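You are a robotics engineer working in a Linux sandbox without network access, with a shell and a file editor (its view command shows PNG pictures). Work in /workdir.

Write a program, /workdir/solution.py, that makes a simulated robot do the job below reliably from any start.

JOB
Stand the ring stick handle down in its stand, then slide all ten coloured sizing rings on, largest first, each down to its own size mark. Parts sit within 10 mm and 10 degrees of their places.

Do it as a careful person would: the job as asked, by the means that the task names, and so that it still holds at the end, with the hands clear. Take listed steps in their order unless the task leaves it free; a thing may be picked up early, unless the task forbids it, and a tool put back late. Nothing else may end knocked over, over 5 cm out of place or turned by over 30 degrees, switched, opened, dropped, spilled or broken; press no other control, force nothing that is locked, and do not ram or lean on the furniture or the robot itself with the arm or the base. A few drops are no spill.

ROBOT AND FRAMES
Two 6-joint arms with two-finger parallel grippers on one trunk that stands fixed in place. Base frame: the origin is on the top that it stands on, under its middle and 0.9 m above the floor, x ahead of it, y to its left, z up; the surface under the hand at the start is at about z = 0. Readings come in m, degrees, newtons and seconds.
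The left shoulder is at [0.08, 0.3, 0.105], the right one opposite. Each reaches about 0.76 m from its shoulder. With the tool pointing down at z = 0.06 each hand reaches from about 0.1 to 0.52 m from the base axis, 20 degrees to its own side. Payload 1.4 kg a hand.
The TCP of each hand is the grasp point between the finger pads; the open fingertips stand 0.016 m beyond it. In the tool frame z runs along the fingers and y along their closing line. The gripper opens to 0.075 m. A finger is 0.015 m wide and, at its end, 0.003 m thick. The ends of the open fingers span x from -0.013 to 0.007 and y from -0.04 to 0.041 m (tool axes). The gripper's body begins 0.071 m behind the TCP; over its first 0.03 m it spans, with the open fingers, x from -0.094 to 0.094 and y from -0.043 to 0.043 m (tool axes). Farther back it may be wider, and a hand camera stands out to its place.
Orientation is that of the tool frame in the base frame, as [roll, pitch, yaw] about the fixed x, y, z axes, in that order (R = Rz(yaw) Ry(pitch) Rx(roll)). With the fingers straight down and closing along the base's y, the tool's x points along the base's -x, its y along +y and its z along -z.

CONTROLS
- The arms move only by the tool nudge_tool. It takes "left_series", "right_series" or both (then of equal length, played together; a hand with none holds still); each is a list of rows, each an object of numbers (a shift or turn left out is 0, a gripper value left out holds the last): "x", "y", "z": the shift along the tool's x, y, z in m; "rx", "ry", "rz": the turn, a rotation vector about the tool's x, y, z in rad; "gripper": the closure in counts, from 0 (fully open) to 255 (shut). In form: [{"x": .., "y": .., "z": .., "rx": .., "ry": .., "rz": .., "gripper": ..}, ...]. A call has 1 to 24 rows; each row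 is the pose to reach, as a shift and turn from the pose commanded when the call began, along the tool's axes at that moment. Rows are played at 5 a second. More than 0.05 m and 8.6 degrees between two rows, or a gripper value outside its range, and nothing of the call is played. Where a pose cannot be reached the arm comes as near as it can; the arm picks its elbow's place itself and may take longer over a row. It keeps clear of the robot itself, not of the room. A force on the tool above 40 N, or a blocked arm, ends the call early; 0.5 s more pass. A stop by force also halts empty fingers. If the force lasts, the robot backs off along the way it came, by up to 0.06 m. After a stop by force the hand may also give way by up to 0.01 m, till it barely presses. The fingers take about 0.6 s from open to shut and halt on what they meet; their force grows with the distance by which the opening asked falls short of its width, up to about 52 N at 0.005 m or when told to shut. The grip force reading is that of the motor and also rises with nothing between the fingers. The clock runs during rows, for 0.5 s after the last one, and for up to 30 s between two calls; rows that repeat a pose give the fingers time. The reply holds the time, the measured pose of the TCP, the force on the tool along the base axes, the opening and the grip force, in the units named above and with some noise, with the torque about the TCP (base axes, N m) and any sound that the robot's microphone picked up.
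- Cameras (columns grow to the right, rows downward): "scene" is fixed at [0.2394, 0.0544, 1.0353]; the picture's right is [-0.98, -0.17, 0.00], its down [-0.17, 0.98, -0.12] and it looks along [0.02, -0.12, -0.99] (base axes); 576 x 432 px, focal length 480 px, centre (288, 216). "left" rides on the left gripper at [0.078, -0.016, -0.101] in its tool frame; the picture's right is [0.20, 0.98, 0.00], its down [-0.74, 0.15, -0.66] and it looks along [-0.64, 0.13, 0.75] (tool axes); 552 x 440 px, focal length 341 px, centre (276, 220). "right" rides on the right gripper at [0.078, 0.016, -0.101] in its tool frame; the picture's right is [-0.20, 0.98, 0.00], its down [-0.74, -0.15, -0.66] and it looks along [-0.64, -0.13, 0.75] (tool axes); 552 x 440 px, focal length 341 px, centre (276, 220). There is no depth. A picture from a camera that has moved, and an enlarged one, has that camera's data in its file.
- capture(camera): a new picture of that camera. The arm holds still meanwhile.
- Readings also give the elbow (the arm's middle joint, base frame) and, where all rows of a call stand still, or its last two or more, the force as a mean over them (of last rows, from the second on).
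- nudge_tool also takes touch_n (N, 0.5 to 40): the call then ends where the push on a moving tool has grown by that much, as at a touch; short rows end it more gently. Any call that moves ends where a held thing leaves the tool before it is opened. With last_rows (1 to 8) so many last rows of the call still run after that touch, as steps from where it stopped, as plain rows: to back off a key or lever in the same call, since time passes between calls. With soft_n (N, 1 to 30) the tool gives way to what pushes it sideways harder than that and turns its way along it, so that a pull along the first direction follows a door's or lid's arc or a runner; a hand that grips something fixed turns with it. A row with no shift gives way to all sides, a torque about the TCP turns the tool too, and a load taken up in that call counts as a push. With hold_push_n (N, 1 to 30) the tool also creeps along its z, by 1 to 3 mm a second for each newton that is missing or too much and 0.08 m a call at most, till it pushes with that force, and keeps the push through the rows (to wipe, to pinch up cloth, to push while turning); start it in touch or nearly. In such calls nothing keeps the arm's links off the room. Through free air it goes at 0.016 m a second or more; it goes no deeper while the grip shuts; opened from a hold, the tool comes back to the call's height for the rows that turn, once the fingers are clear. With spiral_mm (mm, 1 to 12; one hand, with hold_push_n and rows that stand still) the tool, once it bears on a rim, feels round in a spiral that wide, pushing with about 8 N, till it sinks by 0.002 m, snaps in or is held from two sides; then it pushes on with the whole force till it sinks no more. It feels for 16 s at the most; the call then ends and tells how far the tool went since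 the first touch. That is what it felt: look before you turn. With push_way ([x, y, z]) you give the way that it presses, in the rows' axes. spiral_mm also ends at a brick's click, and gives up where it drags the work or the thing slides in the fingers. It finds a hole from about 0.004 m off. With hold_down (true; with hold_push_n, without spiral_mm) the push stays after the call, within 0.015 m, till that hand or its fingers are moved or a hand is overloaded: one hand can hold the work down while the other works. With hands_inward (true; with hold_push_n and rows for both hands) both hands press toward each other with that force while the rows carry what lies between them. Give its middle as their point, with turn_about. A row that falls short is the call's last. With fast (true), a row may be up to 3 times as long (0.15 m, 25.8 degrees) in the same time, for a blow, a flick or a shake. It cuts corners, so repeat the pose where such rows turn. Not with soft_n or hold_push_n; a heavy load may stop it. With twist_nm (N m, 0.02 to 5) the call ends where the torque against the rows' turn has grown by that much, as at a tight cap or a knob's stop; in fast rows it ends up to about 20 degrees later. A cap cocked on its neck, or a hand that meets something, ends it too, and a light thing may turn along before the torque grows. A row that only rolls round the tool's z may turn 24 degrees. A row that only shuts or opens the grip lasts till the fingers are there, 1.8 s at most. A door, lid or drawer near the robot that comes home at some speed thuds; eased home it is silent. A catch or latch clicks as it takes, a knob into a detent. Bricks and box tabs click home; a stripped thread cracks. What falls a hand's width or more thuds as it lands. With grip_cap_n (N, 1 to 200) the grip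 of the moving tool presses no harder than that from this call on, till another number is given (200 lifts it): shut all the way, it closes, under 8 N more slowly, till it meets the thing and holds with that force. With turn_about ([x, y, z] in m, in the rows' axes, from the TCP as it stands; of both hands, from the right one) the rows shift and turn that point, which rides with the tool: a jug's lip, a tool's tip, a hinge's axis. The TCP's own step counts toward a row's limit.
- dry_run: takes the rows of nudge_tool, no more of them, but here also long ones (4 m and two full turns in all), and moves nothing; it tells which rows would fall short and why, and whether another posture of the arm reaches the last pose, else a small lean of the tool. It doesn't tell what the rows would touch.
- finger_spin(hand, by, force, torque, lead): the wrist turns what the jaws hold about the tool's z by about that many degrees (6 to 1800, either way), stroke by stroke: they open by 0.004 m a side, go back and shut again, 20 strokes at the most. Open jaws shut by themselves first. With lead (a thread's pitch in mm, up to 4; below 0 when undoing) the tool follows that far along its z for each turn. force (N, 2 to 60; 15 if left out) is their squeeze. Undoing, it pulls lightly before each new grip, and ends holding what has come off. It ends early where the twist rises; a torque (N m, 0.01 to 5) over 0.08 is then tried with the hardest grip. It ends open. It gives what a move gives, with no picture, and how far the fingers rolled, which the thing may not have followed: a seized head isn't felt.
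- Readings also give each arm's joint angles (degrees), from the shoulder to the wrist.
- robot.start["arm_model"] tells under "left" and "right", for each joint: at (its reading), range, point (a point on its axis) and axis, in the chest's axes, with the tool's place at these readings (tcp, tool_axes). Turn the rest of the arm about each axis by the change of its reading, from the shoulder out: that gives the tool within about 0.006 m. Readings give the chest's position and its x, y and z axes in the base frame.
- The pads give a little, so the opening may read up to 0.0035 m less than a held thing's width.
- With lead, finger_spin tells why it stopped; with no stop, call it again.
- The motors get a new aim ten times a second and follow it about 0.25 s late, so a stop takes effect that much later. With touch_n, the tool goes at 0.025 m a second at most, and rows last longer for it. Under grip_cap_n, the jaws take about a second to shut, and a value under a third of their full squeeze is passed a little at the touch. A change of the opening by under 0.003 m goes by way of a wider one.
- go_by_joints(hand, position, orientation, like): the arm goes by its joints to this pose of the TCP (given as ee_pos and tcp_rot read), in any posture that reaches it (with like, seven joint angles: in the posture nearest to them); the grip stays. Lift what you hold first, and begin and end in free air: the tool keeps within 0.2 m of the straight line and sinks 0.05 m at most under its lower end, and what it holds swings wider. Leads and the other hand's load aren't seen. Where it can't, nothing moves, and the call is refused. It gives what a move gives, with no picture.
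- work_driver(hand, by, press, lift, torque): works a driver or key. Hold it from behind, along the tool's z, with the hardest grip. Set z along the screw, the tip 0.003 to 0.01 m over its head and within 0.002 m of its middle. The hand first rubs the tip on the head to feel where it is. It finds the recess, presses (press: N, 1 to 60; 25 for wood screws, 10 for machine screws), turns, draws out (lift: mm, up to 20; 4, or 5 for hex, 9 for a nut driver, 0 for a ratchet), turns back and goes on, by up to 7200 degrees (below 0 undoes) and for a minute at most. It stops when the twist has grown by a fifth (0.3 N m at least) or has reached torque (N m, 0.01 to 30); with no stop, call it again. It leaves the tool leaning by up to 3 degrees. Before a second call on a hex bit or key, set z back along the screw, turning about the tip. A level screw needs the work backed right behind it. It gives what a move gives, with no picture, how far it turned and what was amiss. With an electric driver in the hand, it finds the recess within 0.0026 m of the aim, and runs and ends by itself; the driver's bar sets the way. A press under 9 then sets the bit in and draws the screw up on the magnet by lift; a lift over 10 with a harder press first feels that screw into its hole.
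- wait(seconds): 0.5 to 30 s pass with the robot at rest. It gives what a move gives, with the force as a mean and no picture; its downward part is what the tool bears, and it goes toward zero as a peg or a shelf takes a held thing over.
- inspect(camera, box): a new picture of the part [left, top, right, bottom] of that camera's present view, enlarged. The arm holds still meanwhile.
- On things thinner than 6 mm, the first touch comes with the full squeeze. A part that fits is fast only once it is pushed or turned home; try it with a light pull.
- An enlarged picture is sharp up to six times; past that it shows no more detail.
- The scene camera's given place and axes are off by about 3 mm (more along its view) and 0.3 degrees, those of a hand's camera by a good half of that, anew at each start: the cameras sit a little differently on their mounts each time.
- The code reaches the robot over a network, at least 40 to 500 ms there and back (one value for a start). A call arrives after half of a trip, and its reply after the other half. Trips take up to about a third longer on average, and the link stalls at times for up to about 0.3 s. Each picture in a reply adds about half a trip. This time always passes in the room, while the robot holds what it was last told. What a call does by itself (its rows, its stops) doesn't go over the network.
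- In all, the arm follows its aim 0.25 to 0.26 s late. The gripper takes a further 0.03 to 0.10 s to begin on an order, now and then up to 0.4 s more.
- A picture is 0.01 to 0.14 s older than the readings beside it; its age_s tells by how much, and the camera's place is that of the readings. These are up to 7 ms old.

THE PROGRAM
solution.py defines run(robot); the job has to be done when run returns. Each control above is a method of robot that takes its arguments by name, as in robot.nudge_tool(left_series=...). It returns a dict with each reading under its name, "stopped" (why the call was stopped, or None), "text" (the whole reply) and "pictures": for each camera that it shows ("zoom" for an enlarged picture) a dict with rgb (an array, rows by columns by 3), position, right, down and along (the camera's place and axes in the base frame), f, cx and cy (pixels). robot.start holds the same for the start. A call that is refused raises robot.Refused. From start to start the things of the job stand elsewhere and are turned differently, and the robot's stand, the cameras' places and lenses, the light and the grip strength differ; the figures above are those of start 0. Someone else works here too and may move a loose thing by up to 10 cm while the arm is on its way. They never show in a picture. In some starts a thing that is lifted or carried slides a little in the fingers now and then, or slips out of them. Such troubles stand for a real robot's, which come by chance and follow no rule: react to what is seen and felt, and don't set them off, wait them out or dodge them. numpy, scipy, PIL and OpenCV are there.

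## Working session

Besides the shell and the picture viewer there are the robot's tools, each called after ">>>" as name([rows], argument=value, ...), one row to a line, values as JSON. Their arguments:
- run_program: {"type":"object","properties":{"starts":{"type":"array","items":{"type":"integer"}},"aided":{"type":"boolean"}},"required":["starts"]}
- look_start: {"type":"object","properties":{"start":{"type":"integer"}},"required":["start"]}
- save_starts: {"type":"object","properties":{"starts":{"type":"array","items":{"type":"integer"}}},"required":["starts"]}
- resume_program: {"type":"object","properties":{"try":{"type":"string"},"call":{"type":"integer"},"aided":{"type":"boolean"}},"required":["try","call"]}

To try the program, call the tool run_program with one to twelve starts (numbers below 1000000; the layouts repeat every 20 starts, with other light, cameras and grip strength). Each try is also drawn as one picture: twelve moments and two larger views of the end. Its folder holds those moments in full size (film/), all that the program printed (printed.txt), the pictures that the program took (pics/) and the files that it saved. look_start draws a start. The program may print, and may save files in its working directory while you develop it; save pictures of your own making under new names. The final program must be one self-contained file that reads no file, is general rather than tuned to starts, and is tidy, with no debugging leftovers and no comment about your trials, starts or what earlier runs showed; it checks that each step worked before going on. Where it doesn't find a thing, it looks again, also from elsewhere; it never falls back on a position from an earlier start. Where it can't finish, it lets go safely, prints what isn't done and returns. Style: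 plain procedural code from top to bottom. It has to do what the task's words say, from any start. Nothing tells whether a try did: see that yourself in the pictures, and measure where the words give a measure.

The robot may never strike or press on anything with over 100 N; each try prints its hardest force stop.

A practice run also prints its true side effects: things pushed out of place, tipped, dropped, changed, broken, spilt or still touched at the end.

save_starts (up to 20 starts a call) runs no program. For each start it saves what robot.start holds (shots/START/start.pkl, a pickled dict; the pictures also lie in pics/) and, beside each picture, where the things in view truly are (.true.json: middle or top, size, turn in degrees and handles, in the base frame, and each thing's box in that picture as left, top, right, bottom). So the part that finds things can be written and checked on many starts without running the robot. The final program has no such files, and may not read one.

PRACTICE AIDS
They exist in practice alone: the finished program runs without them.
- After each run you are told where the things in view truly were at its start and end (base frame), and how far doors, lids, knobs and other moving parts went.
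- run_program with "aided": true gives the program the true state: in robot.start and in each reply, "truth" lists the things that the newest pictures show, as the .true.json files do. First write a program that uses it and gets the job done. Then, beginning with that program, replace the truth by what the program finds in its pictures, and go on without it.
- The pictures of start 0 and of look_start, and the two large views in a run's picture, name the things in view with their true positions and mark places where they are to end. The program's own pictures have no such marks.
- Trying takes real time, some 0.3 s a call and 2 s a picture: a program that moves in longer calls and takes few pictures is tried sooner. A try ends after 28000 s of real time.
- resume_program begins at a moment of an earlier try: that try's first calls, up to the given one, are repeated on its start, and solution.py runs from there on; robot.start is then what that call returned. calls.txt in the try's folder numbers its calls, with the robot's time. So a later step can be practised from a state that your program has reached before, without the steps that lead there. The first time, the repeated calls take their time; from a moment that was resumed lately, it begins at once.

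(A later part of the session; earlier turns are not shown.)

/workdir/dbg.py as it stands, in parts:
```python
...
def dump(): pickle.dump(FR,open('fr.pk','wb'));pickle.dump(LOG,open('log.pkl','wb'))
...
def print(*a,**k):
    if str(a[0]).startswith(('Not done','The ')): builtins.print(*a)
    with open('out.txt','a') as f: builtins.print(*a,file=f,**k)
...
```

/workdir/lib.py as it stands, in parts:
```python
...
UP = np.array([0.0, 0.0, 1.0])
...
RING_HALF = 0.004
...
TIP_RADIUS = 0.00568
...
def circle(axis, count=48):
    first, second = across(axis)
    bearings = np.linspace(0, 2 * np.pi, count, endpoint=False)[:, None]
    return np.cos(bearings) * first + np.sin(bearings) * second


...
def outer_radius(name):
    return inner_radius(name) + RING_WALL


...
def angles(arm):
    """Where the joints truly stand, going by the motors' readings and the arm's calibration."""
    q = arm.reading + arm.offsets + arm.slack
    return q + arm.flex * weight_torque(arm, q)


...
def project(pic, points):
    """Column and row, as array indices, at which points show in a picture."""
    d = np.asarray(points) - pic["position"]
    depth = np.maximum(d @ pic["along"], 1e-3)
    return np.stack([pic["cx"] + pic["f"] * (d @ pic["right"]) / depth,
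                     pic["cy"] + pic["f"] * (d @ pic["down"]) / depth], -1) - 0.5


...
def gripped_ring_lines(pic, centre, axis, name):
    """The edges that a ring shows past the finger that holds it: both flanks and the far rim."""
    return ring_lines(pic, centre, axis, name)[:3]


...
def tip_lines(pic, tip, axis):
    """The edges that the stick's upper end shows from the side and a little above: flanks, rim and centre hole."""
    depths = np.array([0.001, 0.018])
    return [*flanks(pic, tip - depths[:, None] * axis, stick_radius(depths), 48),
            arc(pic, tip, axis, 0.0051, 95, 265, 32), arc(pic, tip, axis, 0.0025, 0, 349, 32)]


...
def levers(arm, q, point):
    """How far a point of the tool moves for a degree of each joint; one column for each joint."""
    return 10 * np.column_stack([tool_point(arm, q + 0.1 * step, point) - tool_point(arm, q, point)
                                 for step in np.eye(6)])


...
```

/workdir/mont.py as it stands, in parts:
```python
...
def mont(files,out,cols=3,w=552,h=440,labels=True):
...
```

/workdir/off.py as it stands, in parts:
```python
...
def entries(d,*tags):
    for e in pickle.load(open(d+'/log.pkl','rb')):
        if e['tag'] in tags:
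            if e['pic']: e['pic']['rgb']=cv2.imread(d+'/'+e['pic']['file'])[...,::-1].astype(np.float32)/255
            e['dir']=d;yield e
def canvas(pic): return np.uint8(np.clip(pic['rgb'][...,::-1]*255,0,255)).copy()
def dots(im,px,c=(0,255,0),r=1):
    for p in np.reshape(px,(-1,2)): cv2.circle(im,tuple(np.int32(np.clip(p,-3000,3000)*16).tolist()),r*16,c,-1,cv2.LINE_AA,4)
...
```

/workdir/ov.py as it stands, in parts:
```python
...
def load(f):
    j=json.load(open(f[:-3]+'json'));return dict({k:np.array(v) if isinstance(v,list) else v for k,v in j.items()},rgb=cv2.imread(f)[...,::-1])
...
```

```bash
cd /workdir; cat src/p2_vision.py
```

```text
# ---------------------------------------------------------------- pictures

def project(pic, points):
    """Column and row, as array indices, at which points show in a picture."""
    d = np.asarray(points) - pic["position"]
    depth = np.maximum(d @ pic["along"], 1e-3)
    return np.stack([pic["cx"] + pic["f"] * (d @ pic["right"]) / depth,
                     pic["cy"] + pic["f"] * (d @ pic["down"]) / depth], -1) - 0.5


def scale_at(pic, point):
    """Pixels for each metre across the view at a point."""
    return pic["f"] / max((point - pic["position"]) @ pic["along"], 0.05)


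def ray(pic, pixel):
    pixel = np.asarray(pixel, float) + 0.5
    return unit(pic["along"] * pic["f"] + (pixel[..., :1] - pic["cx"]) * pic["right"]
                + (pixel[..., 1:] - pic["cy"]) * pic["down"])


def at_height(pic, point, z):
    """The point at height z that shows in the same pixel as the given one."""
    d = point - pic["position"]
    return pic["position"] + d * (z - pic["position"][2]) / d[2]


def on_plane(pic, pixel, point, normal):
    """Where the sight line of a pixel meets the plane through a point."""
    way = ray(pic, pixel)
    return pic["position"] + way * ((point - pic["position"]) @ normal) / (way @ normal)


def in_view(pic, points, border=0):
    pixels = project(pic, points)
    return ((pixels >= border) & (pixels <= np.array(pic["rgb"].shape[1::-1]) - 1 - border)).all(-1)


def to_hsv(rgb):
    return np.moveaxis(cv2.cvtColor(rgb, cv2.COLOR_RGB2HSV), -1, 0)


def wood_brightness(rgb):
    """How bright the bench top is in a picture, leaving out the darker floor; None where little of it shows."""
    hue, sat, value = to_hsv(np.ascontiguousarray(rgb[::4, ::4], np.float32) / 255)
    brown = value[(hue > 27) & (hue < 55) & (sat > 0.3) & (sat < 0.68) & (value > 0.45)]
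    return np.median(brown[brown > 0.65 * np.percentile(brown, 90)]) if brown.size > 0.05 * value.size else None


def balanced(pic, gain=1.0):
    return dict(pic, rgb=pic["rgb"].astype(np.float32) * (np.asarray(gain, np.float32) / 255))


def evened(pic, tint=1.0):
    """A picture with its brightness set by the bench top, and its colours by a gain for each of them."""
    return balanced(pic, tint * 0.8 / (wood_brightness(pic["rgb"]) or 0.8))


def likeness(hsv, name):
    """How much each pixel looks like the named colour, from 0 to 1."""
    hue, sat, value = hsv
    if name == "white":
        return ramp(sat, 0.33, 0.18) * ramp(value, 0.55, 0.75)
    if name == "black":
        return ramp(value, 0.4, 0.22) * ramp(sat * value, 0.16, 0.08)
    middle, spread, pale, full = HUES[name]
    off = np.square(((hue - middle + 180) % 360 - 180) / spread)
    like = np.exp(-0.5 * np.minimum(off * off, 30)) * ramp(sat, pale, full) * ramp(value, 0.06, 0.16)
    return like * ramp(sat, 0.72, 0.58) if name == "pink" else like


def top_view(pic, box, z, step):
    """The picture laid out on the plane at height z; rows run along x and columns along y."""
    x, y = np.meshgrid(np.arange(box[0], box[1], step), np.arange(box[2], box[3], step), indexing="ij")
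    pixels = project(pic, np.dstack([x, y, np.full_like(x, z)])).astype(np.float32)
    seen = cv2.remap(np.ones(pic["rgb"].shape[:2], np.uint8), pixels, None, cv2.INTER_NEAREST) > 0
    return cv2.remap(pic["rgb"], pixels, None, cv2.INTER_LINEAR, borderMode=cv2.BORDER_REPLICATE), seen


def box_around(point, half):
    return point[0] - half, point[0] + half, point[1] - half, point[1] + half


def peak(score):
    """Row and column of the highest score, to a part of a pixel, and that score."""
    row, column = np.unravel_index(np.argmax(score[1:-1, 1:-1]), score[1:-1, 1:-1].shape)
    near = score[row:row + 3, column:column + 3]
    shift = [np.clip(0.5 * (a - c) / min(a - 2 * b + c, -1e-9), -0.5, 0.5) for a, b, c in (near[:, 1], near[1])]
    return np.array([row + 1, column + 1]) + shift, float(near[1, 1])


def edge_directions(rgb):
    """Direction of the edge at each pixel as a doubled angle, nearly free of its contrast."""
    rgb = cv2.GaussianBlur(rgb, (0, 0), 0.6)
    down, right = cv2.Scharr(rgb, -1, 0, 1) / 32, cv2.Scharr(rgb, -1, 1, 0) / 32
    dd, rr, dr = (np.einsum("ijk,ijk->ij", a, b) for a, b in ((down, down), (right, right), (down, right)))
    total = dd + rr + 0.035 ** 2
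    return (dd - rr) / total, 2 * dr / total


def band(low, high):
    """A ring-shaped kernel between two radii in pixels, and the bearing of each of its pixels."""
    reach = int(high) + 2
    rows, columns = np.mgrid[-reach:reach + 1, -reach:reach + 1]
    radius = np.hypot(rows, columns)
    weight = ramp(radius, low - 0.5, low + 0.5) * ramp(radius, high + 0.5, high - 0.5)
    return weight / weight.sum(), np.arctan2(columns, rows)


def roundness(edges, low, high):
    weight, bearing = band(low, high)
    return (cv2.filter2D(edges[0], -1, weight * np.cos(2 * bearing))
            + cv2.filter2D(edges[1], -1, weight * np.sin(2 * bearing)))


def polar(image, centre, radii, count=64):
    """The image sampled round a centre: one row for each bearing, one column for each radius."""
    bearings = np.linspace(0, 2 * np.pi, count, endpoint=False)[:, None]
    places = [centre[0] + radii * np.cos(bearings), centre[1] + radii * np.sin(bearings)]
    return map_coordinates(image, places, order=1, mode="nearest"), bearings


def ring_evidence(edges, like, centre, low, high):
    """Near 1 where an edge runs all the way round the centre and the band has the colour."""
    radii = np.arange(low - 1.5, high + 2, 0.5)
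    (first, bearings), (second, _) = polar(edges[0], centre, radii), polar(edges[1], centre, radii)
    strength = np.hypot(first, second) + 1e-6
    aligned = np.maximum(first * np.cos(2 * bearings) + second * np.sin(2 * bearings), 0) / strength
    closed = np.sort(strength * aligned ** 4, axis=1)[:, -4:].mean()
    on = np.sort(polar(like, centre, radii)[0], axis=1)[:, -3:].mean()
    inside = polar(like, centre, np.arange(2, low - 4))[0].mean()
    outside = polar(like, centre, np.arange(high + 5, high + 9))[0].mean()
    return closed ** 2 * ramp(on - 0.75 * max(inside, outside), 0, 0.7) ** 0.5


def find_rings(pic, box, names, step=0.0006):
    """The best place and its score for each named ring lying in the box, seen from above."""
    rgb, seen = top_view(pic, box, 2 * RING_HALF, step)
    edges, hsv = edge_directions(rgb), to_hsv(rgb)
    candidates = []
    for name in names:
        low, high = inner_radius(name) / step, outer_radius(name) / step
        like = likeness(hsv, name)
        colour = np.sqrt(np.maximum(cv2.filter2D(like, -1, band(low, high + 1)[0]), 0))
        rough = np.maximum(roundness(edges, low - 1, high + 1), 0) ** 2 * colour * seen
        for _ in range(12):
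            place = peak(rough)[0]
            cv2.circle(rough, (int(place[1]), int(place[0])), int(high), 0, -1)
            point = np.array([box[0] + place[0] * step, box[2] + place[1] * step, 2 * RING_HALF])
            on_bench = ramp((polar(hsv[2], place, np.array([0.026 / step]))[0] > 0.33).mean(), 0.35, 0.6)
            candidates.append((ring_evidence(edges, like, place, low, high) * on_bench, name, point))
    # Shadows and highlights make any ring a little black or white, so those two choose last.
    found = {}
    for score, name, point in sorted(candidates, key=lambda c: -c[0] * (1 if c[1] in HUES else 0.6)):
        if name not in found and all(np.linalg.norm(point - other) > 0.012 for other, _ in found.values()):
            found[name] = point, score
    return found


def find_ring_on_rim(pic, name):
    """Middle, axis and score of the named ring where it stands on its rim and shows from above as a short bar."""
    step, radius = 0.001, outer_radius(name)
    rgb, seen = top_view(pic, BENCH, 1.8 * radius, step)
    hsv = to_hsv(rgb)
    like = np.float32(likeness(hsv, name))
    on_bench = ramp(cv2.filter2D(np.float32(seen & (hsv[2] > 0.33)), -1, band(20, 26)[0]), 0.6, 0.85) * seen
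    grid, fits = np.dstack(np.mgrid[-38:39, -38:39]) * step, []
    for axis in circle(UP, 36)[:18]:
        along, aside = abs(grid @ axis[:2]), abs(grid @ np.cross(UP, axis)[:2])
        beyond = np.maximum(along - RING_HALF, aside - radius)
        bar, frame = beyond < -0.0005, ramp(beyond, 0, 0.006) * (beyond < 0.018)
        place, score = peak(cv2.filter2D(like, -1, (bar - frame) / bar.sum()) * on_bench)
        fits.append((np.array([*(np.array(BENCH[::2]) + place * step), radius]), axis, score))
    return max(fits, key=itemgetter(2))


def find_stand(pic, box):
    """The middle of the stand's mouth and a score. The stand is slate blue, or plain grey in warm light."""
    step, fine = 0.002, 0.0005
    rgb, seen = top_view(pic, box, 0.005, step)
    radius, fits = STAND_RADIUS / step, []
    for blueness in (0.9, 0.75, 0.6):
        slate = ramp(rgb[..., 2] / (rgb[..., 0] + 0.01), blueness, blueness + 0.2) * ramp(rgb.max(2), 0.6, 0.45) * seen
        place, score = peak(cv2.filter2D(slate, -1, band(0.5 * radius, radius - 1)[0])
                            - cv2.filter2D(slate, -1, band(radius + 1, radius + 5)[0]))
        near = box_around(np.array(box[::2]) + place * step, 0.04)
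        edges = edge_directions(2 * top_view(pic, near, STAND_TOP, fine)[0])
        mouth = roundness(edges, 0.013 / fine, 0.015 / fine) + 0.5 * roundness(edges, 0.019 / fine, 0.021 / fine)
        place, sharp = peak(mouth[60:-60, 60:-60])
        fits.append((np.array([*(np.array(near[::2]) + (place + 60) * fine), STAND_TOP]), min(score, sharp)))
    return max(fits, key=itemgetter(1))


def find_tip(pic, near, reach):
    """The tip of the standing stick, seen from above with its dark centre hole, and a score."""
    step, box = 0.00025, box_around(near, reach + 0.007)
    rgb = top_view(pic, box, TIP_HEIGHT, step)[0]
    edges, shade = edge_directions(2 * rgb), np.log(rgb.mean(2) + 0.05)
    hole = cv2.filter2D(shade, -1, band(12, 18)[0]) - cv2.filter2D(shade, -1, band(0, 8)[0])
    scores = (roundness(edges, 9, 11) + roundness(edges, 21, 23)) / 2 * ramp(hole, 0, 0.3)
    place, score = peak(scores[26:-26, 26:-26])
    return np.array([*(np.array(box[::2]) + (place + 26) * step), TIP_HEIGHT]), score


def strip(pic, tip, axis, along, aside):
    """The picture sampled along a stick's axis (rows) and across it as the camera sees it (columns)."""
    sideways = unit(np.cross(axis, tip - pic["position"]))
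    points = tip + along[:, None, None] * axis + aside[..., None] * sideways
    pixels = project(pic, points).astype(np.float32)
    return cv2.remap(pic["rgb"], pixels, None, cv2.INTER_LINEAR, borderMode=cv2.BORDER_REPLICATE), sideways


def refine_lying_stick(pic, tip, axis):
    """Fit the stick's two long edges and its black collar; the axis runs from tip to handle."""
    along, aside = np.arange(0.03, 0.27, 0.002), np.arange(-0.03, 0.0301, 0.0005)
    rgb, sideways = strip(pic, tip, axis, along, aside)
    rgb = cv2.blur(rgb, (1, 3))
    edge = np.minimum(np.linalg.norm(np.gradient(rgb, axis=1), axis=2), 0.06) / 0.06
    edge *= ramp(to_hsv(rgb)[1], 0.25, 0.45)
    shifts = np.arange(-0.012, 0.0121, 0.0004)
    share = along / STICK_LENGTH
    middle = shifts[:, None, None] * (1 - share) + shifts[None, :, None] * share
    rows = np.broadcast_to(np.arange(len(along)), middle.shape)
    fit = sum(map_coordinates(edge, [rows, (middle + s * stick_radius(along) + 0.03) / 0.0005], order=1).mean(2)
              for s in (-1, 1)) / 2
    place, on_edges = peak(fit)
    first, last = shifts[0] + place * 0.0004
    ends = [at_height(pic, end + shift * sideways, end[2])
            for end, shift in ((tip, first), (tip + STICK_LENGTH * axis, last))]
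    tip, axis = ends[0], unit(ends[1] - ends[0])
    along = np.arange(COLLAR - 0.04, COLLAR + 0.04, 0.0005)
    value = strip(pic, tip + 0.011 * UP, axis, along, np.arange(-0.005, 0.0051, 0.001))[0].mean((1, 2))
    value = np.convolve(value, np.ones(5) / 5, "same")
    dip = np.minimum(value[:-24], value[24:]) - value[12:-12]
    return tip + (along[12 + np.argmax(dip)] - COLLAR) * axis, axis, on_edges * ramp(dip.max(), 0.05, 0.3)


def find_lying_stick(pic, box):
    """Tip, axis and score of the stick where it lies on the bench."""
    step = 0.002
    rgb, seen = top_view(pic, box, 0.015, step)
    _, sat, value = to_hsv(cv2.blur(rgb, (3, 3)))
    steel = ramp(sat, 0.45, 0.25) * ramp(value, 0.35, 0.5) * seen
    rows, columns = np.mgrid[-76:77, -76:77] * step
    rough = []
    for heading in np.radians(np.arange(0, 180, 3)):
        along = rows * np.cos(heading) + columns * np.sin(heading)
        aside = columns * np.cos(heading) - rows * np.sin(heading)
        lanes = [(abs(along) < 0.145) & (abs(aside - offset) < 0.004) for offset in (0, -0.018, 0.018)]
        on, left, right = (cv2.filter2D(steel, -1, lane / lane.sum(), borderType=cv2.BORDER_CONSTANT)
                           for lane in lanes)
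        place, score = peak(on - np.maximum(left, right))
        rough.append((score, heading, np.array(box[::2]) + place * step))
    fits = []
    for score, heading, middle in sorted(rough, key=lambda r: -r[0])[:3]:
        for way in (-1, 1):
            axis = unit(np.array([way * np.cos(heading), way * np.sin(heading), 0.029]))
            tip, axis, fine = refine_lying_stick(pic, np.array([*middle, 0.01]) - axis * STICK_LENGTH / 2, axis)
            fits.append((tip, axis, fine * ramp(score, 0.1, 0.5)))
    return max(fits, key=itemgetter(2))


def find_boards(pic):
    """Middle and long axis of each size board, and the middles of its labels."""
    step = 0.002
    hsv = to_hsv(top_view(pic, BENCH, BOARD_TOP, step)[0])
    grey = cv2.filter2D(ramp(hsv[1], 0.38, 0.24) * ramp(hsv[2], 0.25, 0.35), -1, band(11, 16)[0])
    boards = []
    for labels in BOARD_LABELS:
        spots = {}
        for index, name in enumerate(labels[1:], 1):
            place = peak(cv2.filter2D(likeness(hsv, name), -1, band(0, 9)[0]) * ramp(grey, 0.1, 0.35))[0]
            spots[index] = np.array([*(np.array(BENCH[::2]) + place * step), BOARD_TOP])
        pairs = [(a, b) for a in spots for b in spots
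                 if a < b and abs(np.linalg.norm(spots[a] - spots[b]) - 0.05 * (b - a)) < 0.008]
        if len(pairs) >= 2:
            axis = unit(sum(spots[b] - spots[a] for a, b in pairs))
            third = np.mean([spots[i] - 0.05 * (i - 2) * axis for pair in pairs for i in pair], 0)
            boards.append(SimpleNamespace(middle=third + 0.0235 * np.cross(UP, axis), axis=axis,
                                          labels=[third + 0.05 * (i - 2) * axis for i in range(5)]))
    return boards


def find_tint(pic):
    """The gains that take a picture's colour cast away, going by the plain, slightly warm grey of the boards."""
    greys = [top_view(pic, box_around(label + 0.037 * np.cross(UP, board.axis), 0.008), BOARD_TOP, 0.002)[0][:8, :8]
             for board in find_boards(pic) for label in board.labels]
    gains = BOARD_GREY / np.median(greys, (0, 1, 2)) if greys else np.ones(3)
    return np.float32(np.clip(gains / gains[0], 0.7, 1.4))


def beyond_boards(boards, points):
    """How far points lie outside the nearest board; below zero they are over one."""
    gap = np.ones(points.shape[:-1])
    for board in boards:
        over = abs((points - board.middle) @ np.transpose([board.axis, np.cross(UP, board.axis)])) - [0.132, 0.038]
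        gap = np.minimum(gap, beyond_box(over))
    return gap


def find_clutter(pic, boards, known):
    """The spots of the bench where something lies other than the boards and the known things."""
    step = 0.004
    rgb, seen = top_view(dict(pic, rgb=cv2.blur(pic["rgb"], (5, 5))), BENCH, BOARD_TOP, step)
    hue, sat, value = to_hsv(rgb)
    # Where the light is glaring, the wood shows pale yellow.
    covered = seen & ((hue < 33) | (hue > 72) | (sat < 0.28) | (sat > 0.72) | (value < 0.45))
    spots = np.pad(np.argwhere(covered) * step + BENCH[::2], ((0, 0), (0, 1)))
    for start, end, radius in known:
        spots = spots[gap_to_segment(spots, start, end) > radius]
    return spots[beyond_boards(boards, spots) > 0.01]


def resting_place(pic, boards, top):
    """Middle of a ring seen from above, which lies on the bench, on a board or across its edge."""
    raised = ramp(beyond_boards(boards, top), 0.011, 0.001) * BOARD_TOP
    return at_height(pic, top, 2 * RING_HALF + raised) - RING_HALF * UP


def ring_outline(pic, name, centre, axis):
    """A ring's outer outline and the near rim of its bore, as pixels."""
    near = np.sign((pic["position"] - centre) @ axis) * RING_HALF * axis
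    skin = np.vstack([centre + end + outer_radius(name) * circle(axis) for end in (near, -near)])
    outline = cv2.convexHull(project(pic, skin).astype(np.float32))[:, 0]
    return outline, project(pic, centre + near + (inner_radius(name) + 0.0002) * circle(axis))


def match_ring(pic, name, centre, reach, axis=UP):
    """The pixel within reach of the expected one where the ring's painted shape fits best, and a score."""
    expected = project(pic, centre)
    outline, bore = ring_outline(pic, name, centre, axis)
    half = int(1.2 * abs(outline - expected).max() + 2)
    left, top = np.maximum(expected - reach - half, 0).astype(int)
    right, bottom = np.maximum(expected + reach + half + 2, 0).astype(int)
    crop = pic["rgb"][top:bottom, left:right]
    if min(crop.shape[:2]) < 2 * half + 4:
        return expected, 0.0
    mask = np.zeros((8 * half + 4,) * 2, np.uint8)
    for shape, value in ((outline, 255), (bore, 0)):
        cv2.fillConvexPoly(mask, np.int32(((shape - expected + half + 0.5) * 4 - 0.5) * 16), value, 8, 4)
    mask = cv2.resize(mask, None, fx=0.25, fy=0.25, interpolation=cv2.INTER_AREA).astype(np.float32) / 255
    like = likeness(to_hsv(np.ascontiguousarray(crop)), name).astype(np.float32)
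    scores = cv2.matchTemplate(like, mask / mask.sum() - (1 - mask) / (1 - mask).sum(), cv2.TM_CCORR)
    place, score = peak(scores)
    return place[::-1] + (left + half, top + half), score if score >= scores.max() else 0.0


def match_label(pic, patch, point, reach):
    """The pixel at which a label, cut from the view from above, shows in this picture, and a score."""
    step = 0.001
    box = box_around(point, len(patch) * step / 2 + reach)
    rgb, seen = top_view(pic, box, BOARD_TOP, step)
    scores = cv2.matchTemplate(rgb, patch, cv2.TM_CCOEFF_NORMED)
    whole = cv2.matchTemplate(seen.astype(np.float32), np.ones(patch.shape[:2], np.float32), cv2.TM_CCORR)
    place, score = peak(scores)
    if whole[tuple(np.round(place).astype(int))] < 0.9 * patch[..., 0].size or score < scores.max():
        score = 0.0
    return project(pic, point + [*(place * step - reach), 0]), score


def arc(pic, centre, axis, radius, first, last, count):
    """Points of a circle between two bearings, in degrees from the side that faces the camera."""
    toward = unit(np.cross(axis, np.cross(pic["position"] - centre, axis)))
    bearings = np.radians(np.linspace(first, last, count))[:, None]
    return centre + radius * (np.cos(bearings) * toward + np.sin(bearings) * np.cross(axis, toward))


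def flanks(pic, ends, radii, count):
    """The two straight edges that a cone shows between two points of its axis."""
    axis = unit(ends[1] - ends[0])
    bearing = np.degrees(np.arccos(min(radii[0] / np.linalg.norm(np.cross(pic["position"] - ends[0], axis)), 1)))
    corners = [arc(pic, end, axis, radius, -bearing, bearing, 2) for end, radius in zip(ends, radii)]
    return list(np.linspace(*corners, count, axis=1))


def ring_lines(pic, centre, axis, name):
    """The edges that a ring shows from the side: both flanks, the far rim, the near rim and the bore."""
    axis, radius = axis * np.sign((pic["position"] - centre) @ axis), outer_radius(name)
    near, far = centre + RING_HALF * axis, centre - RING_HALF * axis
    return [*flanks(pic, (centre - 0.0035 * axis, centre + 0.0035 * axis), (radius, radius), 24),
            arc(pic, far, axis, radius - 0.0002, -80, 80, 48), arc(pic, near, axis, radius - 0.0003, 110, 250, 40),
            arc(pic, near, axis, inner_radius(name) + 0.0001, 0, 355, 64)]


def gripped_ring_lines(pic, centre, axis, name):
    """The edges that a ring shows past the finger that holds it: both flanks and the far rim."""
    return ring_lines(pic, centre, axis, name)[:3]


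def worn_ring_lines(pic, centre, axis, name):
    """The edges that a ring on the stick shows: both flanks and the near side of both rims."""
    rims = [arc(pic, centre + end * axis, axis, outer_radius(name) - 0.0003, -80, 80, 40)
            for end in (-RING_HALF, RING_HALF)]
    return ring_lines(pic, centre, axis, name)[:2] + rims


def tip_lines(pic, tip, axis):
    """The edges that the stick's upper end shows from the side and a little above: flanks, rim and centre hole."""
    depths = np.array([0.001, 0.018])
    return [*flanks(pic, tip - depths[:, None] * axis, stick_radius(depths), 48),
            arc(pic, tip, axis, 0.0051, 95, 265, 32), arc(pic, tip, axis, 0.0025, 0, 349, 32)]


def handle_lines(pic, end, axis, side):
    """The edges that the handle shows past the finger on one side: its end, a flank and both sides of its collar."""
    places = end - np.array([[0.001], [STICK_LENGTH - COLLAR - 0.002], [STICK_LENGTH - COLLAR + 0.002]]) * axis
    flank = flanks(pic, places[:2], (HANDLE_RADIUS, HANDLE_RADIUS), 64)[side > 0]
    return [flank, *(arc(pic, place, -axis, HANDLE_RADIUS, -55 * side, 85 * side, 48) for place in places)]


def mouth_lines(pic, hole, axis, side):
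    """The edges that the top of the stand shows past the finger on one side: its inner and its outer rim."""
    return [arc(pic, hole, axis, HOLE_RADIUS, -35 * side, 105 * side, 48),
            arc(pic, hole, axis, NECK_RADIUS, -25 * side, 115 * side, 72)]


def handle_side_lines(pic, end, axis):
    """The edges that the handle shows from the side: both flanks and the near side of its end."""
    places = end - np.array([[0.002], [0.025]]) * axis
    return [*flanks(pic, places, (HANDLE_RADIUS, HANDLE_RADIUS), 64),
            arc(pic, end, axis, HANDLE_RADIUS - 0.001, -80, 80, 48)]


def neck_lines(pic, hole, axis):
    """The edges that the stand's neck shows from the side and a little above: flanks, far rim and hole."""
    places = hole - np.array([[0.002], [0.02]]) * axis
    return [*flanks(pic, places, (NECK_RADIUS, NECK_RADIUS), 48),
            arc(pic, hole, axis, NECK_RADIUS - 0.001, 95, 265, 64), arc(pic, hole, axis, HOLE_RADIUS, -100, 100, 48)]


def traced(pic, lines):
    """The pixels of some lines, and the direction across the line at each."""
    pixels = [project(pic, line) for line in lines]
    tangents = np.vstack([np.gradient(each, axis=0) for each in pixels]) + 1e-9
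    return np.vstack(pixels), unit(tangents)[:, ::-1] * [1, -1]


def sharp_detail(rgb):
    """The picture without its grain and without soft shading, such as the gloss on steel; colours count double."""
    soft = cv2.GaussianBlur(rgb, (0, 0), 2.5)
    detail = (cv2.GaussianBlur(rgb, (0, 0), 0.8) - soft) / (soft.mean(2, keepdims=True) + 0.15)
    return 2 * detail - detail.mean(2, keepdims=True)


def wall_likeness(rgb, name):
    """How much each pixel of a close-up looks like the wall of the named ring, or like the stick's bare steel."""
    _, sat, value = hsv = to_hsv(rgb)
    if name not in ("white", "steel"):
        return np.float32(likeness(hsv, name))
    slopes = np.linalg.norm(np.dstack(np.gradient(sharp_detail(rgb), axis=(0, 1))), axis=2)
    palest = 0.28 if name == "white" else 0.55
    return np.float32(ramp(sat, palest + 0.14, palest) * ramp(value, 0.12, 0.28) * ramp(slopes, 0.04, 0.015))


def wall_pixels(pic, name, centre, axis):
    """Pixels spread over the near wall of the named ring, or over the bare steel under the stick's tip."""
    radius, heights = (TIP_RADIUS, (-0.013, -0.002)) if name == "steel" else (outer_radius(name), (-0.003, 0.003))
    return project(pic, np.vstack([arc(pic, centre + height * axis, axis, radius, -55, 55, 14)
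                                   for height in np.linspace(*heights, 9)]))


def paint_share(pic, name, centre, axis):
    """How much of the wall of a ring, seen from the side, has the named colour."""
    pixels = wall_pixels(pic, name, centre, axis)
    return map_coordinates(wall_likeness(pic["rgb"], name), pixels.T[::-1], order=1).mean()


def edge_scores(pic, detail, lines, scale, half):
    """For each shift of some lines by up to so many pixels, the share of their length that then lies on edges."""
    window = partial(cv2.getRectSubPix, detail, (2 * half + 7).tolist())
    pixels, normals = traced(pic, lines)
    crowd = np.exp(-np.minimum(np.square((pixels[:, None] - pixels) / (0.0005 * scale)).sum(2), 30)).sum(1)
    lengths = (1 / crowd).reshape(-1, STRETCH).sum(1)
    steps = np.array([window(tuple(pixel + normal)) - window(tuple(pixel - normal))
                      for pixel, normal in zip(pixels, normals)])
    contrasts = np.linalg.norm(steps.reshape(-1, STRETCH, *steps.shape[1:]).mean(1), axis=-1)
    crests = [contrast / (cv2.dilate(contrast, np.ones((7, 7))) + 0.02) for contrast in contrasts]
    return np.average(crests, 0, lengths)[3:-3, 3:-3], lengths.sum()


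def seek_outline(pic, shape, centre, axes, reach, wall=None):
    """The place and the one of these axes that put a shape's lines on edges, and a score.

    The reach is how far to search across the view: one number, or one along the rows and one along the columns.
    Of two places that fit, the one wins whose wall looks as it should and which is nearer to the expected one.
    """
    scale = scale_at(pic, centre)
    shrink = min(4000 / scale, 1)
    shrunk = partial(cv2.resize, dsize=None, fx=shrink, fy=shrink, interpolation=cv2.INTER_AREA)
    small = dict(pic, **{key: shrink * pic[key] for key in ("f", "cx", "cy")})
    detail, like = sharp_detail(shrunk(pic["rgb"])), wall and shrunk(wall_likeness(pic["rgb"], wall))
    half, tries = np.int32(np.ones(2) * reach * scale * shrink) + 1, []
    straying = np.square(np.mgrid[-half[1]:half[1] + 1, -half[0]:half[0] + 1] / (0.025 * scale * shrink)).sum(0)
    for axis in axes:
        scores, length = edge_scores(small, detail, shape(small, centre, axis), scale * shrink, half)
        merit = scores - straying
        if wall:
            shares = np.mean([cv2.getRectSubPix(like, (2 * half + 1).tolist(), tuple(pixel))
                              for pixel in wall_pixels(small, wall, centre, axis)], 0)
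            merit += (1.0 if wall in ("white", "steel") else 0.5) * (shares - 0.8)
        place, best = peak(merit)
        seen = on_plane(small, project(small, centre) + place[::-1] - half, centre, centre - pic["position"])
        tries.append(((best - 0.35) * length, seen, axis, scores[tuple(np.round(place).astype(int))]))
    return max(tries, key=itemgetter(0))[1:]


def fit_outline(pic, shape, centre, axes, reach, lean=0.05, wall=None):
    """The place and axis of a shape whose size is known, and a score."""
    centre, axis, _ = seek_outline(pic, shape, centre, axes, reach, wall)
    scale = scale_at(pic, centre)
    detail, leans = sharp_detail(pic["rgb"]), lean * np.array(across(axis))

    def placed(unknowns):
        return centre + 0.004 * unknowns[:3], unit(axis + unknowns[3:] @ leans)

    def misfit(unknowns, found, normals, weights):
        off = np.sum((project(pic, np.vstack(shape(pic, *placed(unknowns)))) - found) * normals, 1) * weights
        return np.concatenate([np.sign(off) * np.sqrt(np.log1p(off ** 2)), unknowns])

    unknowns = np.zeros(5)
    for span in np.maximum(np.array([0.0008, 0.0006, 0.0005, 0.0005]) * scale, 4):
        pixels, normals = traced(pic, shape(pic, *placed(unknowns)))
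        steps = np.arange(-span, span, 0.25)
        samples = np.float32(pixels[:, None] + steps[:, None] * normals[:, None])
        shades = cv2.remap(detail, samples, None, cv2.INTER_CUBIC).reshape(-1, STRETCH, len(steps), 3).mean(1)
        contrast, steps = np.linalg.norm(shades[:, 8:] - shades[:, :-8], axis=2), steps[4:-4]
        nearest = np.repeat(steps[np.argmax(contrast * (1 - 0.7 * (steps / span) ** 2), 1)], STRETCH)
        sure = np.repeat(ramp(contrast.max(1), 0.008, 0.035), STRETCH)
        unknowns = least_squares(misfit, unknowns, args=(pixels + nearest[:, None] * normals, normals, 5 * sure / span),
                                 max_nfev=8).x
    centre, axis = placed(unknowns)
    return centre, axis, seek_outline(pic, shape, centre, [axis], 0)[2]


def halfway_in_depth(pic, seen, expected):
    """A size in a picture tells the distance only roughly, so it is met halfway by the expected one."""
    return on_plane(pic, project(pic, seen), (seen + expected) / 2, pic["along"])


def crossing(pic, point, other_pic, other_point):
    """The point on one camera's sight line that, seen from above, lies on the other camera's too."""
    return on_plane(pic, project(pic, point), other_point, np.cross(other_point - other_pic["position"], UP))
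```

```bash
cd /workdir; cat mont.py; cat > v1.py <<'E'
from off import *
ims=[]
for e in entries('runs/047_start158','side'):
    if e['name']=='purple' and e['n'] in (586,593,750,853):
        im=canvas(e['pic']);c,ax=e['ring']
        L=gripped_ring_lines(e['pic'],c,ax,name='purple') if 0 else None
        dots(im,project(e['pic'],c+outer_radius('purple')*circle(ax)+RING_HALF*ax));dots(im,project(e['pic'],e['fit']+TIP_RADIUS*circle(UP)),(0,0,255))
        ims.append(im)
for e in entries('runs/047_start141','hover'):
    if e['name']=='purple' and len(ims)<5 or e['name']=='purple' and e['hand']=='left': ims.append(canvas(e['pic']))
ims=[cv2.resize(i,(480,383)) for i in ims]
cv2.imwrite('v.png',np.vstack([np.hstack(ims[:3]),np.hstack(ims[3:6])]))
E
python3 v1.py
```

```text
import sys,numpy as np,cv2,os
def mont(files,out,cols=3,w=552,h=440,labels=True):
    ims=[]
    for f in files:
        im=cv2.imread(f) if isinstance(f,str) else f
        s=min(w/im.shape[1],h/im.shape[0])
        im=cv2.resize(im,None,fx=s,fy=s,interpolation=cv2.INTER_AREA if s<1 else cv2.INTER_CUBIC)
        c=np.zeros((h,w,3),np.uint8); c[:im.shape[0],:im.shape[1]]=im[:h,:w]
        if labels and isinstance(f,str): cv2.putText(c,os.path.basename(f)[:-4],(3,14),0,0.5,(0,0,255),1)
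        ims.append(c)
    while len(ims)%cols: ims.append(ims[0]*0)
    cv2.imwrite(out,np.vstack([np.hstack(ims[i:i+cols]) for i in range(0,len(ims),cols)]))
if __name__=='__main__':
    cols=int(sys.argv[1]); w=int(sys.argv[2])
    mont(sys.argv[3:],'/workdir/pics/m.png',cols,w,int(w*440/552))
```

View /workdir/v.png

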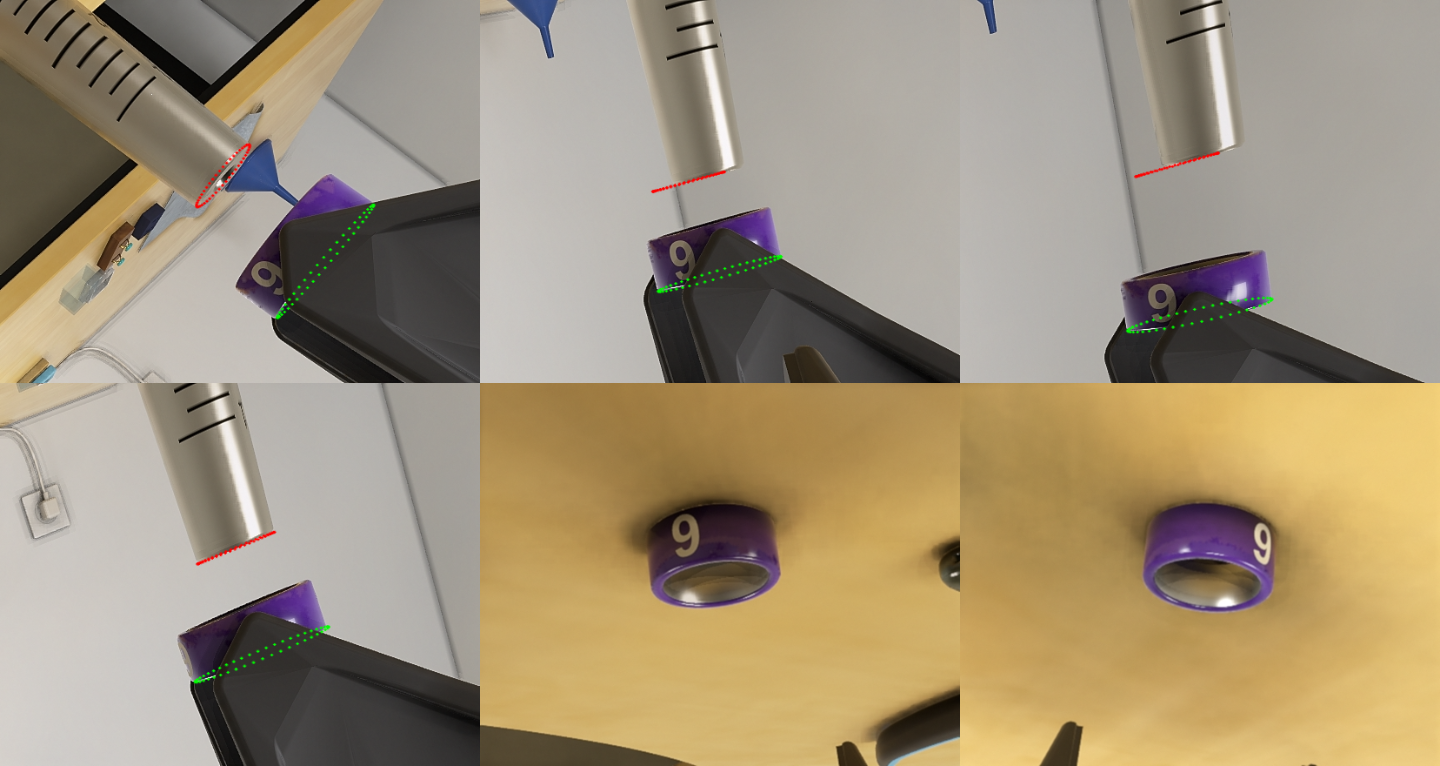

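```bash
cd /workdir; cat > st2.py <<'E'
import re,glob,sys,collections,numpy as np
num=lambda s:np.array([float(x) for x in re.findall(r'-?\d+\.?\d*',s)])
tot=0;R=[];P=collections.defaultdict(list)
for f in sorted(sum([glob.glob(p+'/out.txt') for p in sys.argv[1:]],[])):
    cur=None;bad=[]
    for l in open(f):
        if l.startswith('== '): cur=l.split()[1]
        m=re.match(r'   sight (\d+) \[(.*?)\] \[(.*?)\] true \[(.*?)\]',l)
        if m:
            sc,me,tr=num(m[2]),num(m[3]),num(m[4]);tot+=1
            e=np.linalg.norm((me-tr)[:2]);R.append((e,sc.min()))
            if e>2.0 or sc.min()<.46: bad.append('%s%s:%.1f(%d:%.2f)'%(cur[:2],m[1],e,sc.argmin(),sc.min()))
        m=re.match(r'   hover 0 (\S+) .* paint (\S+)',l)
        if m and float(m[1])>.52: P[cur].append((float(m[2]),float(m[1])))
    if bad: print(f[5:-8],len(bad),*bad[:5])
R=np.array(R);print(tot,(R[:,0]>2).sum(),((R[:,0]>2)&(R[:,1]>=.46)).sum())
for k,v in P.items(): print(k,sorted(v)[:7])
E
python3 st2.py 'runs/03[7-9]_*' 'runs/04[1567]_*'
```

```text
041_start80 1 pu628:0.6(3:0.40)
045_start114 1 bl481:0.4(2:0.45)
046_start126 4 or292:3.0(3:0.46) pi371:4.0(3:0.48) te667:5.2(3:0.44) te673:3.3(3:0.47)
046_start133 1 bl511:2.0(3:0.57)
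046_start135 1 bl398:2.0(0:0.52)
047_start149 3 bl395:2.2(0:0.61) bl401:2.2(2:0.55) bl408:2.4(2:0.49)
047_start158 36 bl232:3.5(3:0.56) bl235:3.9(3:0.57) re476:3.6(2:0.49) re479:3.8(2:0.48) re484:3.9(3:0.50)
047_start178 1 pu551:3.7(2:0.44)
1089 45 42
None [(0.59, 0.66), (0.62, 0.75), (0.63, 0.79), (0.66, 0.69), (0.83, 0.67), (0.83, 0.69), (0.85, 0.69)]
blue [(0.17, 0.66), (0.35, 0.77), (0.36, 0.74), (0.36, 0.79), (0.48, 0.78), (0.53, 0.73), (0.61, 0.79)]
orange [(0.81, 0.76), (0.86, 0.75), (0.87, 0.67), (0.87, 0.68), (0.87, 0.69), (0.87, 0.71), (0.87, 0.75)]
green [(0.3, 0.73), (0.4, 0.75), (0.41, 0.68), (0.44, 0.75), (0.47, 0.71), (0.49, 0.74), (0.52, 0.73)]
pink [(0.49, 0.85), (0.51, 0.71), (0.51, 0.74), (0.57, 0.68), (0.59, 0.76), (0.6, 0.68), (0.65, 0.71)]
black [(0.55, 0.68), (0.55, 0.73), (0.59, 0.66), (0.66, 0.74), (0.67, 0.7), (0.68, 0.74), (0.7, 0.64)]
red [(0.53, 0.75), (0.53, 0.79), (0.59, 0.73), (0.61, 0.65), (0.61, 0.76), (0.61, 0.76), (0.62, 0.74)]
white [(0.35, 0.7), (0.61, 0.73), (0.63, 0.72), (0.68, 0.74), (0.74, 0.72), (0.74, 0.72), (0.74, 0.74)]
purple [(0.09, 0.76), (0.1, 0.73), (0.1, 0.79), (0.1, 0.8), (0.18, 0.75), (0.27, 0.73), (0.4, 0.55)]
yellow [(0.13, 0.64), (0.48, 0.68), (0.53, 0.74), (0.54, 0.67), (0.56, 0.74), (0.6, 0.79), (0.62, 0.59)]
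teal [(0.27, 0.8), (0.36, 0.79), (0.4, 0.81), (0.44, 0.82), (0.45, 0.76), (0.47, 0.81), (0.53, 0.82)]
```

```bash
cd /workdir; cat > st3.py <<'E'
from off import *
import sys
for d in sorted(sum([glob.glob(p) for p in sys.argv[1:]],[])):
    try: L=[e for e in pickle.load(open(d+'/log.pkl','rb')) if e['tag']=='own']
    except Exception: continue
    o={'left':[],'right':[]}
    for a,b in zip(L,L[1:]):
        if a['name']!=b['name'] or b['n']-a['n']>9: continue
        k=a['hand']=='right';A,B=a['arms'][k],b['arms'][k]
        lev=levers(A,angles(A),a['grip'].hold)[:,0]
        dq=B.reading[0]-A.reading[0];dm=angles(B)[0]-angles(A)[0]
        true=dm-(b['fit']-a['fit'])@lev/(lev@lev)
        if abs(dq)>.15: o[a['hand']].append('%.2f/%.2f/%.2f'%(abs(dq),dm*np.sign(dq),true*np.sign(dq)))
    print(d[5:],'L',*o['left'][:6],'| R',*o['right'][:6])
E
python3 st3.py 'runs/04[67]_*'
```

```text
046_start118 L | R
046_start119 L 0.24/0.33/0.27 0.28/0.29/0.32 0.17/0.34/0.07 | R
046_start125 L | R 0.54/0.40/0.57 0.44/0.24/0.70 0.67/0.47/0.80 0.91/0.81/1.00 0.99/0.82/1.22 0.62/0.45/0.56
046_start126 L 0.63/0.44/0.61 0.25/0.09/0.40 0.25/0.05/0.37 0.52/0.34/0.74 0.87/0.72/0.95 0.23/0.07/0.50 | R
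046_start132 L 0.89/0.71/1.15 1.09/0.90/1.10 | R 0.91/0.91/0.87 1.14/1.07/1.33 0.19/0.17/0.13 0.15/0.15/0.09 1.11/0.92/1.26
046_start133 L 0.47/0.27/0.57 0.20/0.20/0.03 0.17/0.17/-0.03 0.28/0.13/0.43 0.58/0.38/0.52 | R
046_start134 L 0.46/0.29/0.60 0.21/0.22/0.04 | R
046_start135 L 0.31/0.12/0.35 0.35/0.23/0.34 0.18/-0.01/0.06 0.43/0.25/0.49 0.18/0.00/0.08 0.75/0.57/0.77 | R
046_start136 L 0.75/0.64/1.00 0.27/0.27/-0.04 0.18/0.28/0.01 | R
046_start137 L 0.98/0.78/0.90 0.89/0.71/0.90 0.35/0.35/0.33 1.32/1.12/1.60 0.86/0.66/0.94 0.57/0.49/0.45 | R
046_start138 L | R
046_start139 L 0.77/0.59/0.74 0.43/0.23/0.58 0.44/0.24/0.38 0.35/0.22/0.65 0.52/0.39/0.69 0.62/0.42/0.64 | R
047_start141 L 0.75/0.57/0.99 | R 0.51/0.31/0.78 0.72/0.52/0.97 0.60/0.40/0.78 0.56/0.36/0.78 0.70/0.50/0.78 0.66/0.46/0.85
047_start142 L 0.17/0.04/0.47 0.45/0.25/0.42 0.23/0.11/0.21 1.16/0.96/1.19 | R 0.24/0.23/-0.01
047_start143 L 0.80/0.60/0.95 0.81/0.66/0.90 0.92/0.74/1.01 | R 0.47/0.27/0.66 0.43/0.29/0.61 0.39/0.24/0.54 0.49/0.30/0.58 0.46/0.33/0.67
047_start144 L 0.33/0.33/0.38 0.95/0.75/1.03 | R 0.64/0.64/0.77
047_start147 L 0.36/0.16/0.49 0.33/0.13/0.38 0.38/0.21/0.52 0.19/0.01/0.36 0.20/0.18/-0.01 0.56/0.37/0.76 | R
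047_start148 L 1.03/0.83/1.12 1.13/0.93/1.35 0.57/0.37/0.73 0.73/0.53/0.84 0.98/0.79/1.03 1.51/1.31/1.49 | R 0.84/0.64/0.92 0.39/0.24/0.44 0.72/0.52/0.94 0.18/0.24/-0.02
047_start149 L 1.03/0.84/1.02 0.88/0.68/0.83 0.89/0.70/1.17 0.70/0.51/0.91 | R 0.53/0.33/0.72 0.48/0.28/0.70 0.82/0.62/1.06 0.96/0.76/1.24 0.86/0.66/1.15 1.11/0.91/1.48
047_start152 L 0.87/0.69/0.93 | R 0.72/0.52/0.96 0.53/0.33/0.73
047_start157 L 0.16/0.36/0.21 0.39/0.30/0.48 0.44/0.40/0.72 0.72/0.52/0.77 0.69/0.57/0.84 0.21/0.13/0.02 | R
047_start158 L 0.69/0.49/0.92 0.66/0.46/0.85 0.71/0.51/0.92 0.50/0.34/0.74 0.54/0.37/0.63 0.60/0.40/0.80 | R 0.58/0.43/0.86 0.49/0.36/0.69 0.81/0.61/1.06 0.51/0.36/0.69 0.26/0.21/0.04 0.73/0.55/0.84
047_start177 L 0.60/0.43/0.67 0.64/0.44/0.82 0.93/0.73/1.05 0.90/0.76/0.91 0.64/0.44/0.88 0.86/0.70/1.04 | R
047_start178 L 0.25/0.25/0.04 | R 0.27/0.27/-0.01 0.67/0.61/0.90 0.39/0.19/0.53 0.22/0.22/0.02 0.47/0.36/0.55 1.15/0.95/1.24
```

```bash
cd /workdir; cat > mklab.py <<'E'
from off import *
import sys
OUT=[]
for d in sorted(sum([glob.glob(p) for p in sys.argv[1:]],[])):
    try: L=[e for e in pickle.load(open(d+'/log.pkl','rb')) if e['tag'] in('own','side')]
    except Exception: continue
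    for a,b in zip(L[::2],L[1::2]):
        T=a['truth'];n=a['name']
        if n+' sizing ring' not in T or 'ring stick' not in T or 'grip' not in a or 'ring' not in b or 'fit' not in b: continue
        rel=np.array(T[n+' sizing ring']['centre'])-T['ring stick']['centre']-.145*UP
        err=(a['ring'][0]-a['fit']-rel)[:2]
        OUT.append(dict(d=d,n=a['n'],name=n,own=a['pic'],side=b['pic'],grip=a['grip'],arm=a['arms'][a['hand']=='right'],stand=a['stand'],rel=rel,err=np.linalg.norm(err),tip=a['fit'],tip2=b['fit'],ring=a['ring'],ring2=b['ring']))
pickle.dump(OUT,open('lab_all.pk','wb'));print(len(OUT),sum(o['err']>.002 for o in OUT))
import collections;print(collections.Counter(o['d'][5:] for o in OUT if o['err']>.002))
E
python3 mklab.py 'runs/03[0-9]_*' 'runs/04[0-7]_*'; ls runs/030_*/k0[2]* | head -3; df -h . | tail -1
```

```text
1341 50
Counter({'047_start158': 35, '046_start126': 4, '047_start149': 3, '033_start67': 2, '040_start65': 2, '033_start78': 1, '046_start133': 1, '046_start135': 1, '047_start178': 1})
/dev/vda        252G   13G   69G  16% /ls: cannot access 'runs/030_*/k0[2]*': No such file or directory
```

```bash
cd /workdir; cat > v2.py <<'E'
from off import *
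L=pickle.load(open('lab_all.pk','rb'))
B=[o for o in L if o['err']>.002]
B=[o for o in B if '158' not in o['d']]+[o for o in B if '158' in o['d']][:6:2]
ims=[]
for o in B:
    p=o['side'];im=cv2.imread(o['d']+'/'+p['file']);c,ax=o['ring2']
    dots(im,project(p,np.vstack(gripped_ring_lines(p,c,ax,o['name'])))[::3]);dots(im,project(p,np.vstack(tip_lines(p,o['tip2'],UP)))[::3],(0,0,255))
    cv2.putText(im,'%s %d %.1f'%(o['d'][5:],o['n'],o['err']*1e3),(3,20),0,.7,(0,0,255),2)
    ims.append(im)
mont.mont(ims,'v.png',6,310,247)
E
python3 v2.py
```

```text
(no output)
```

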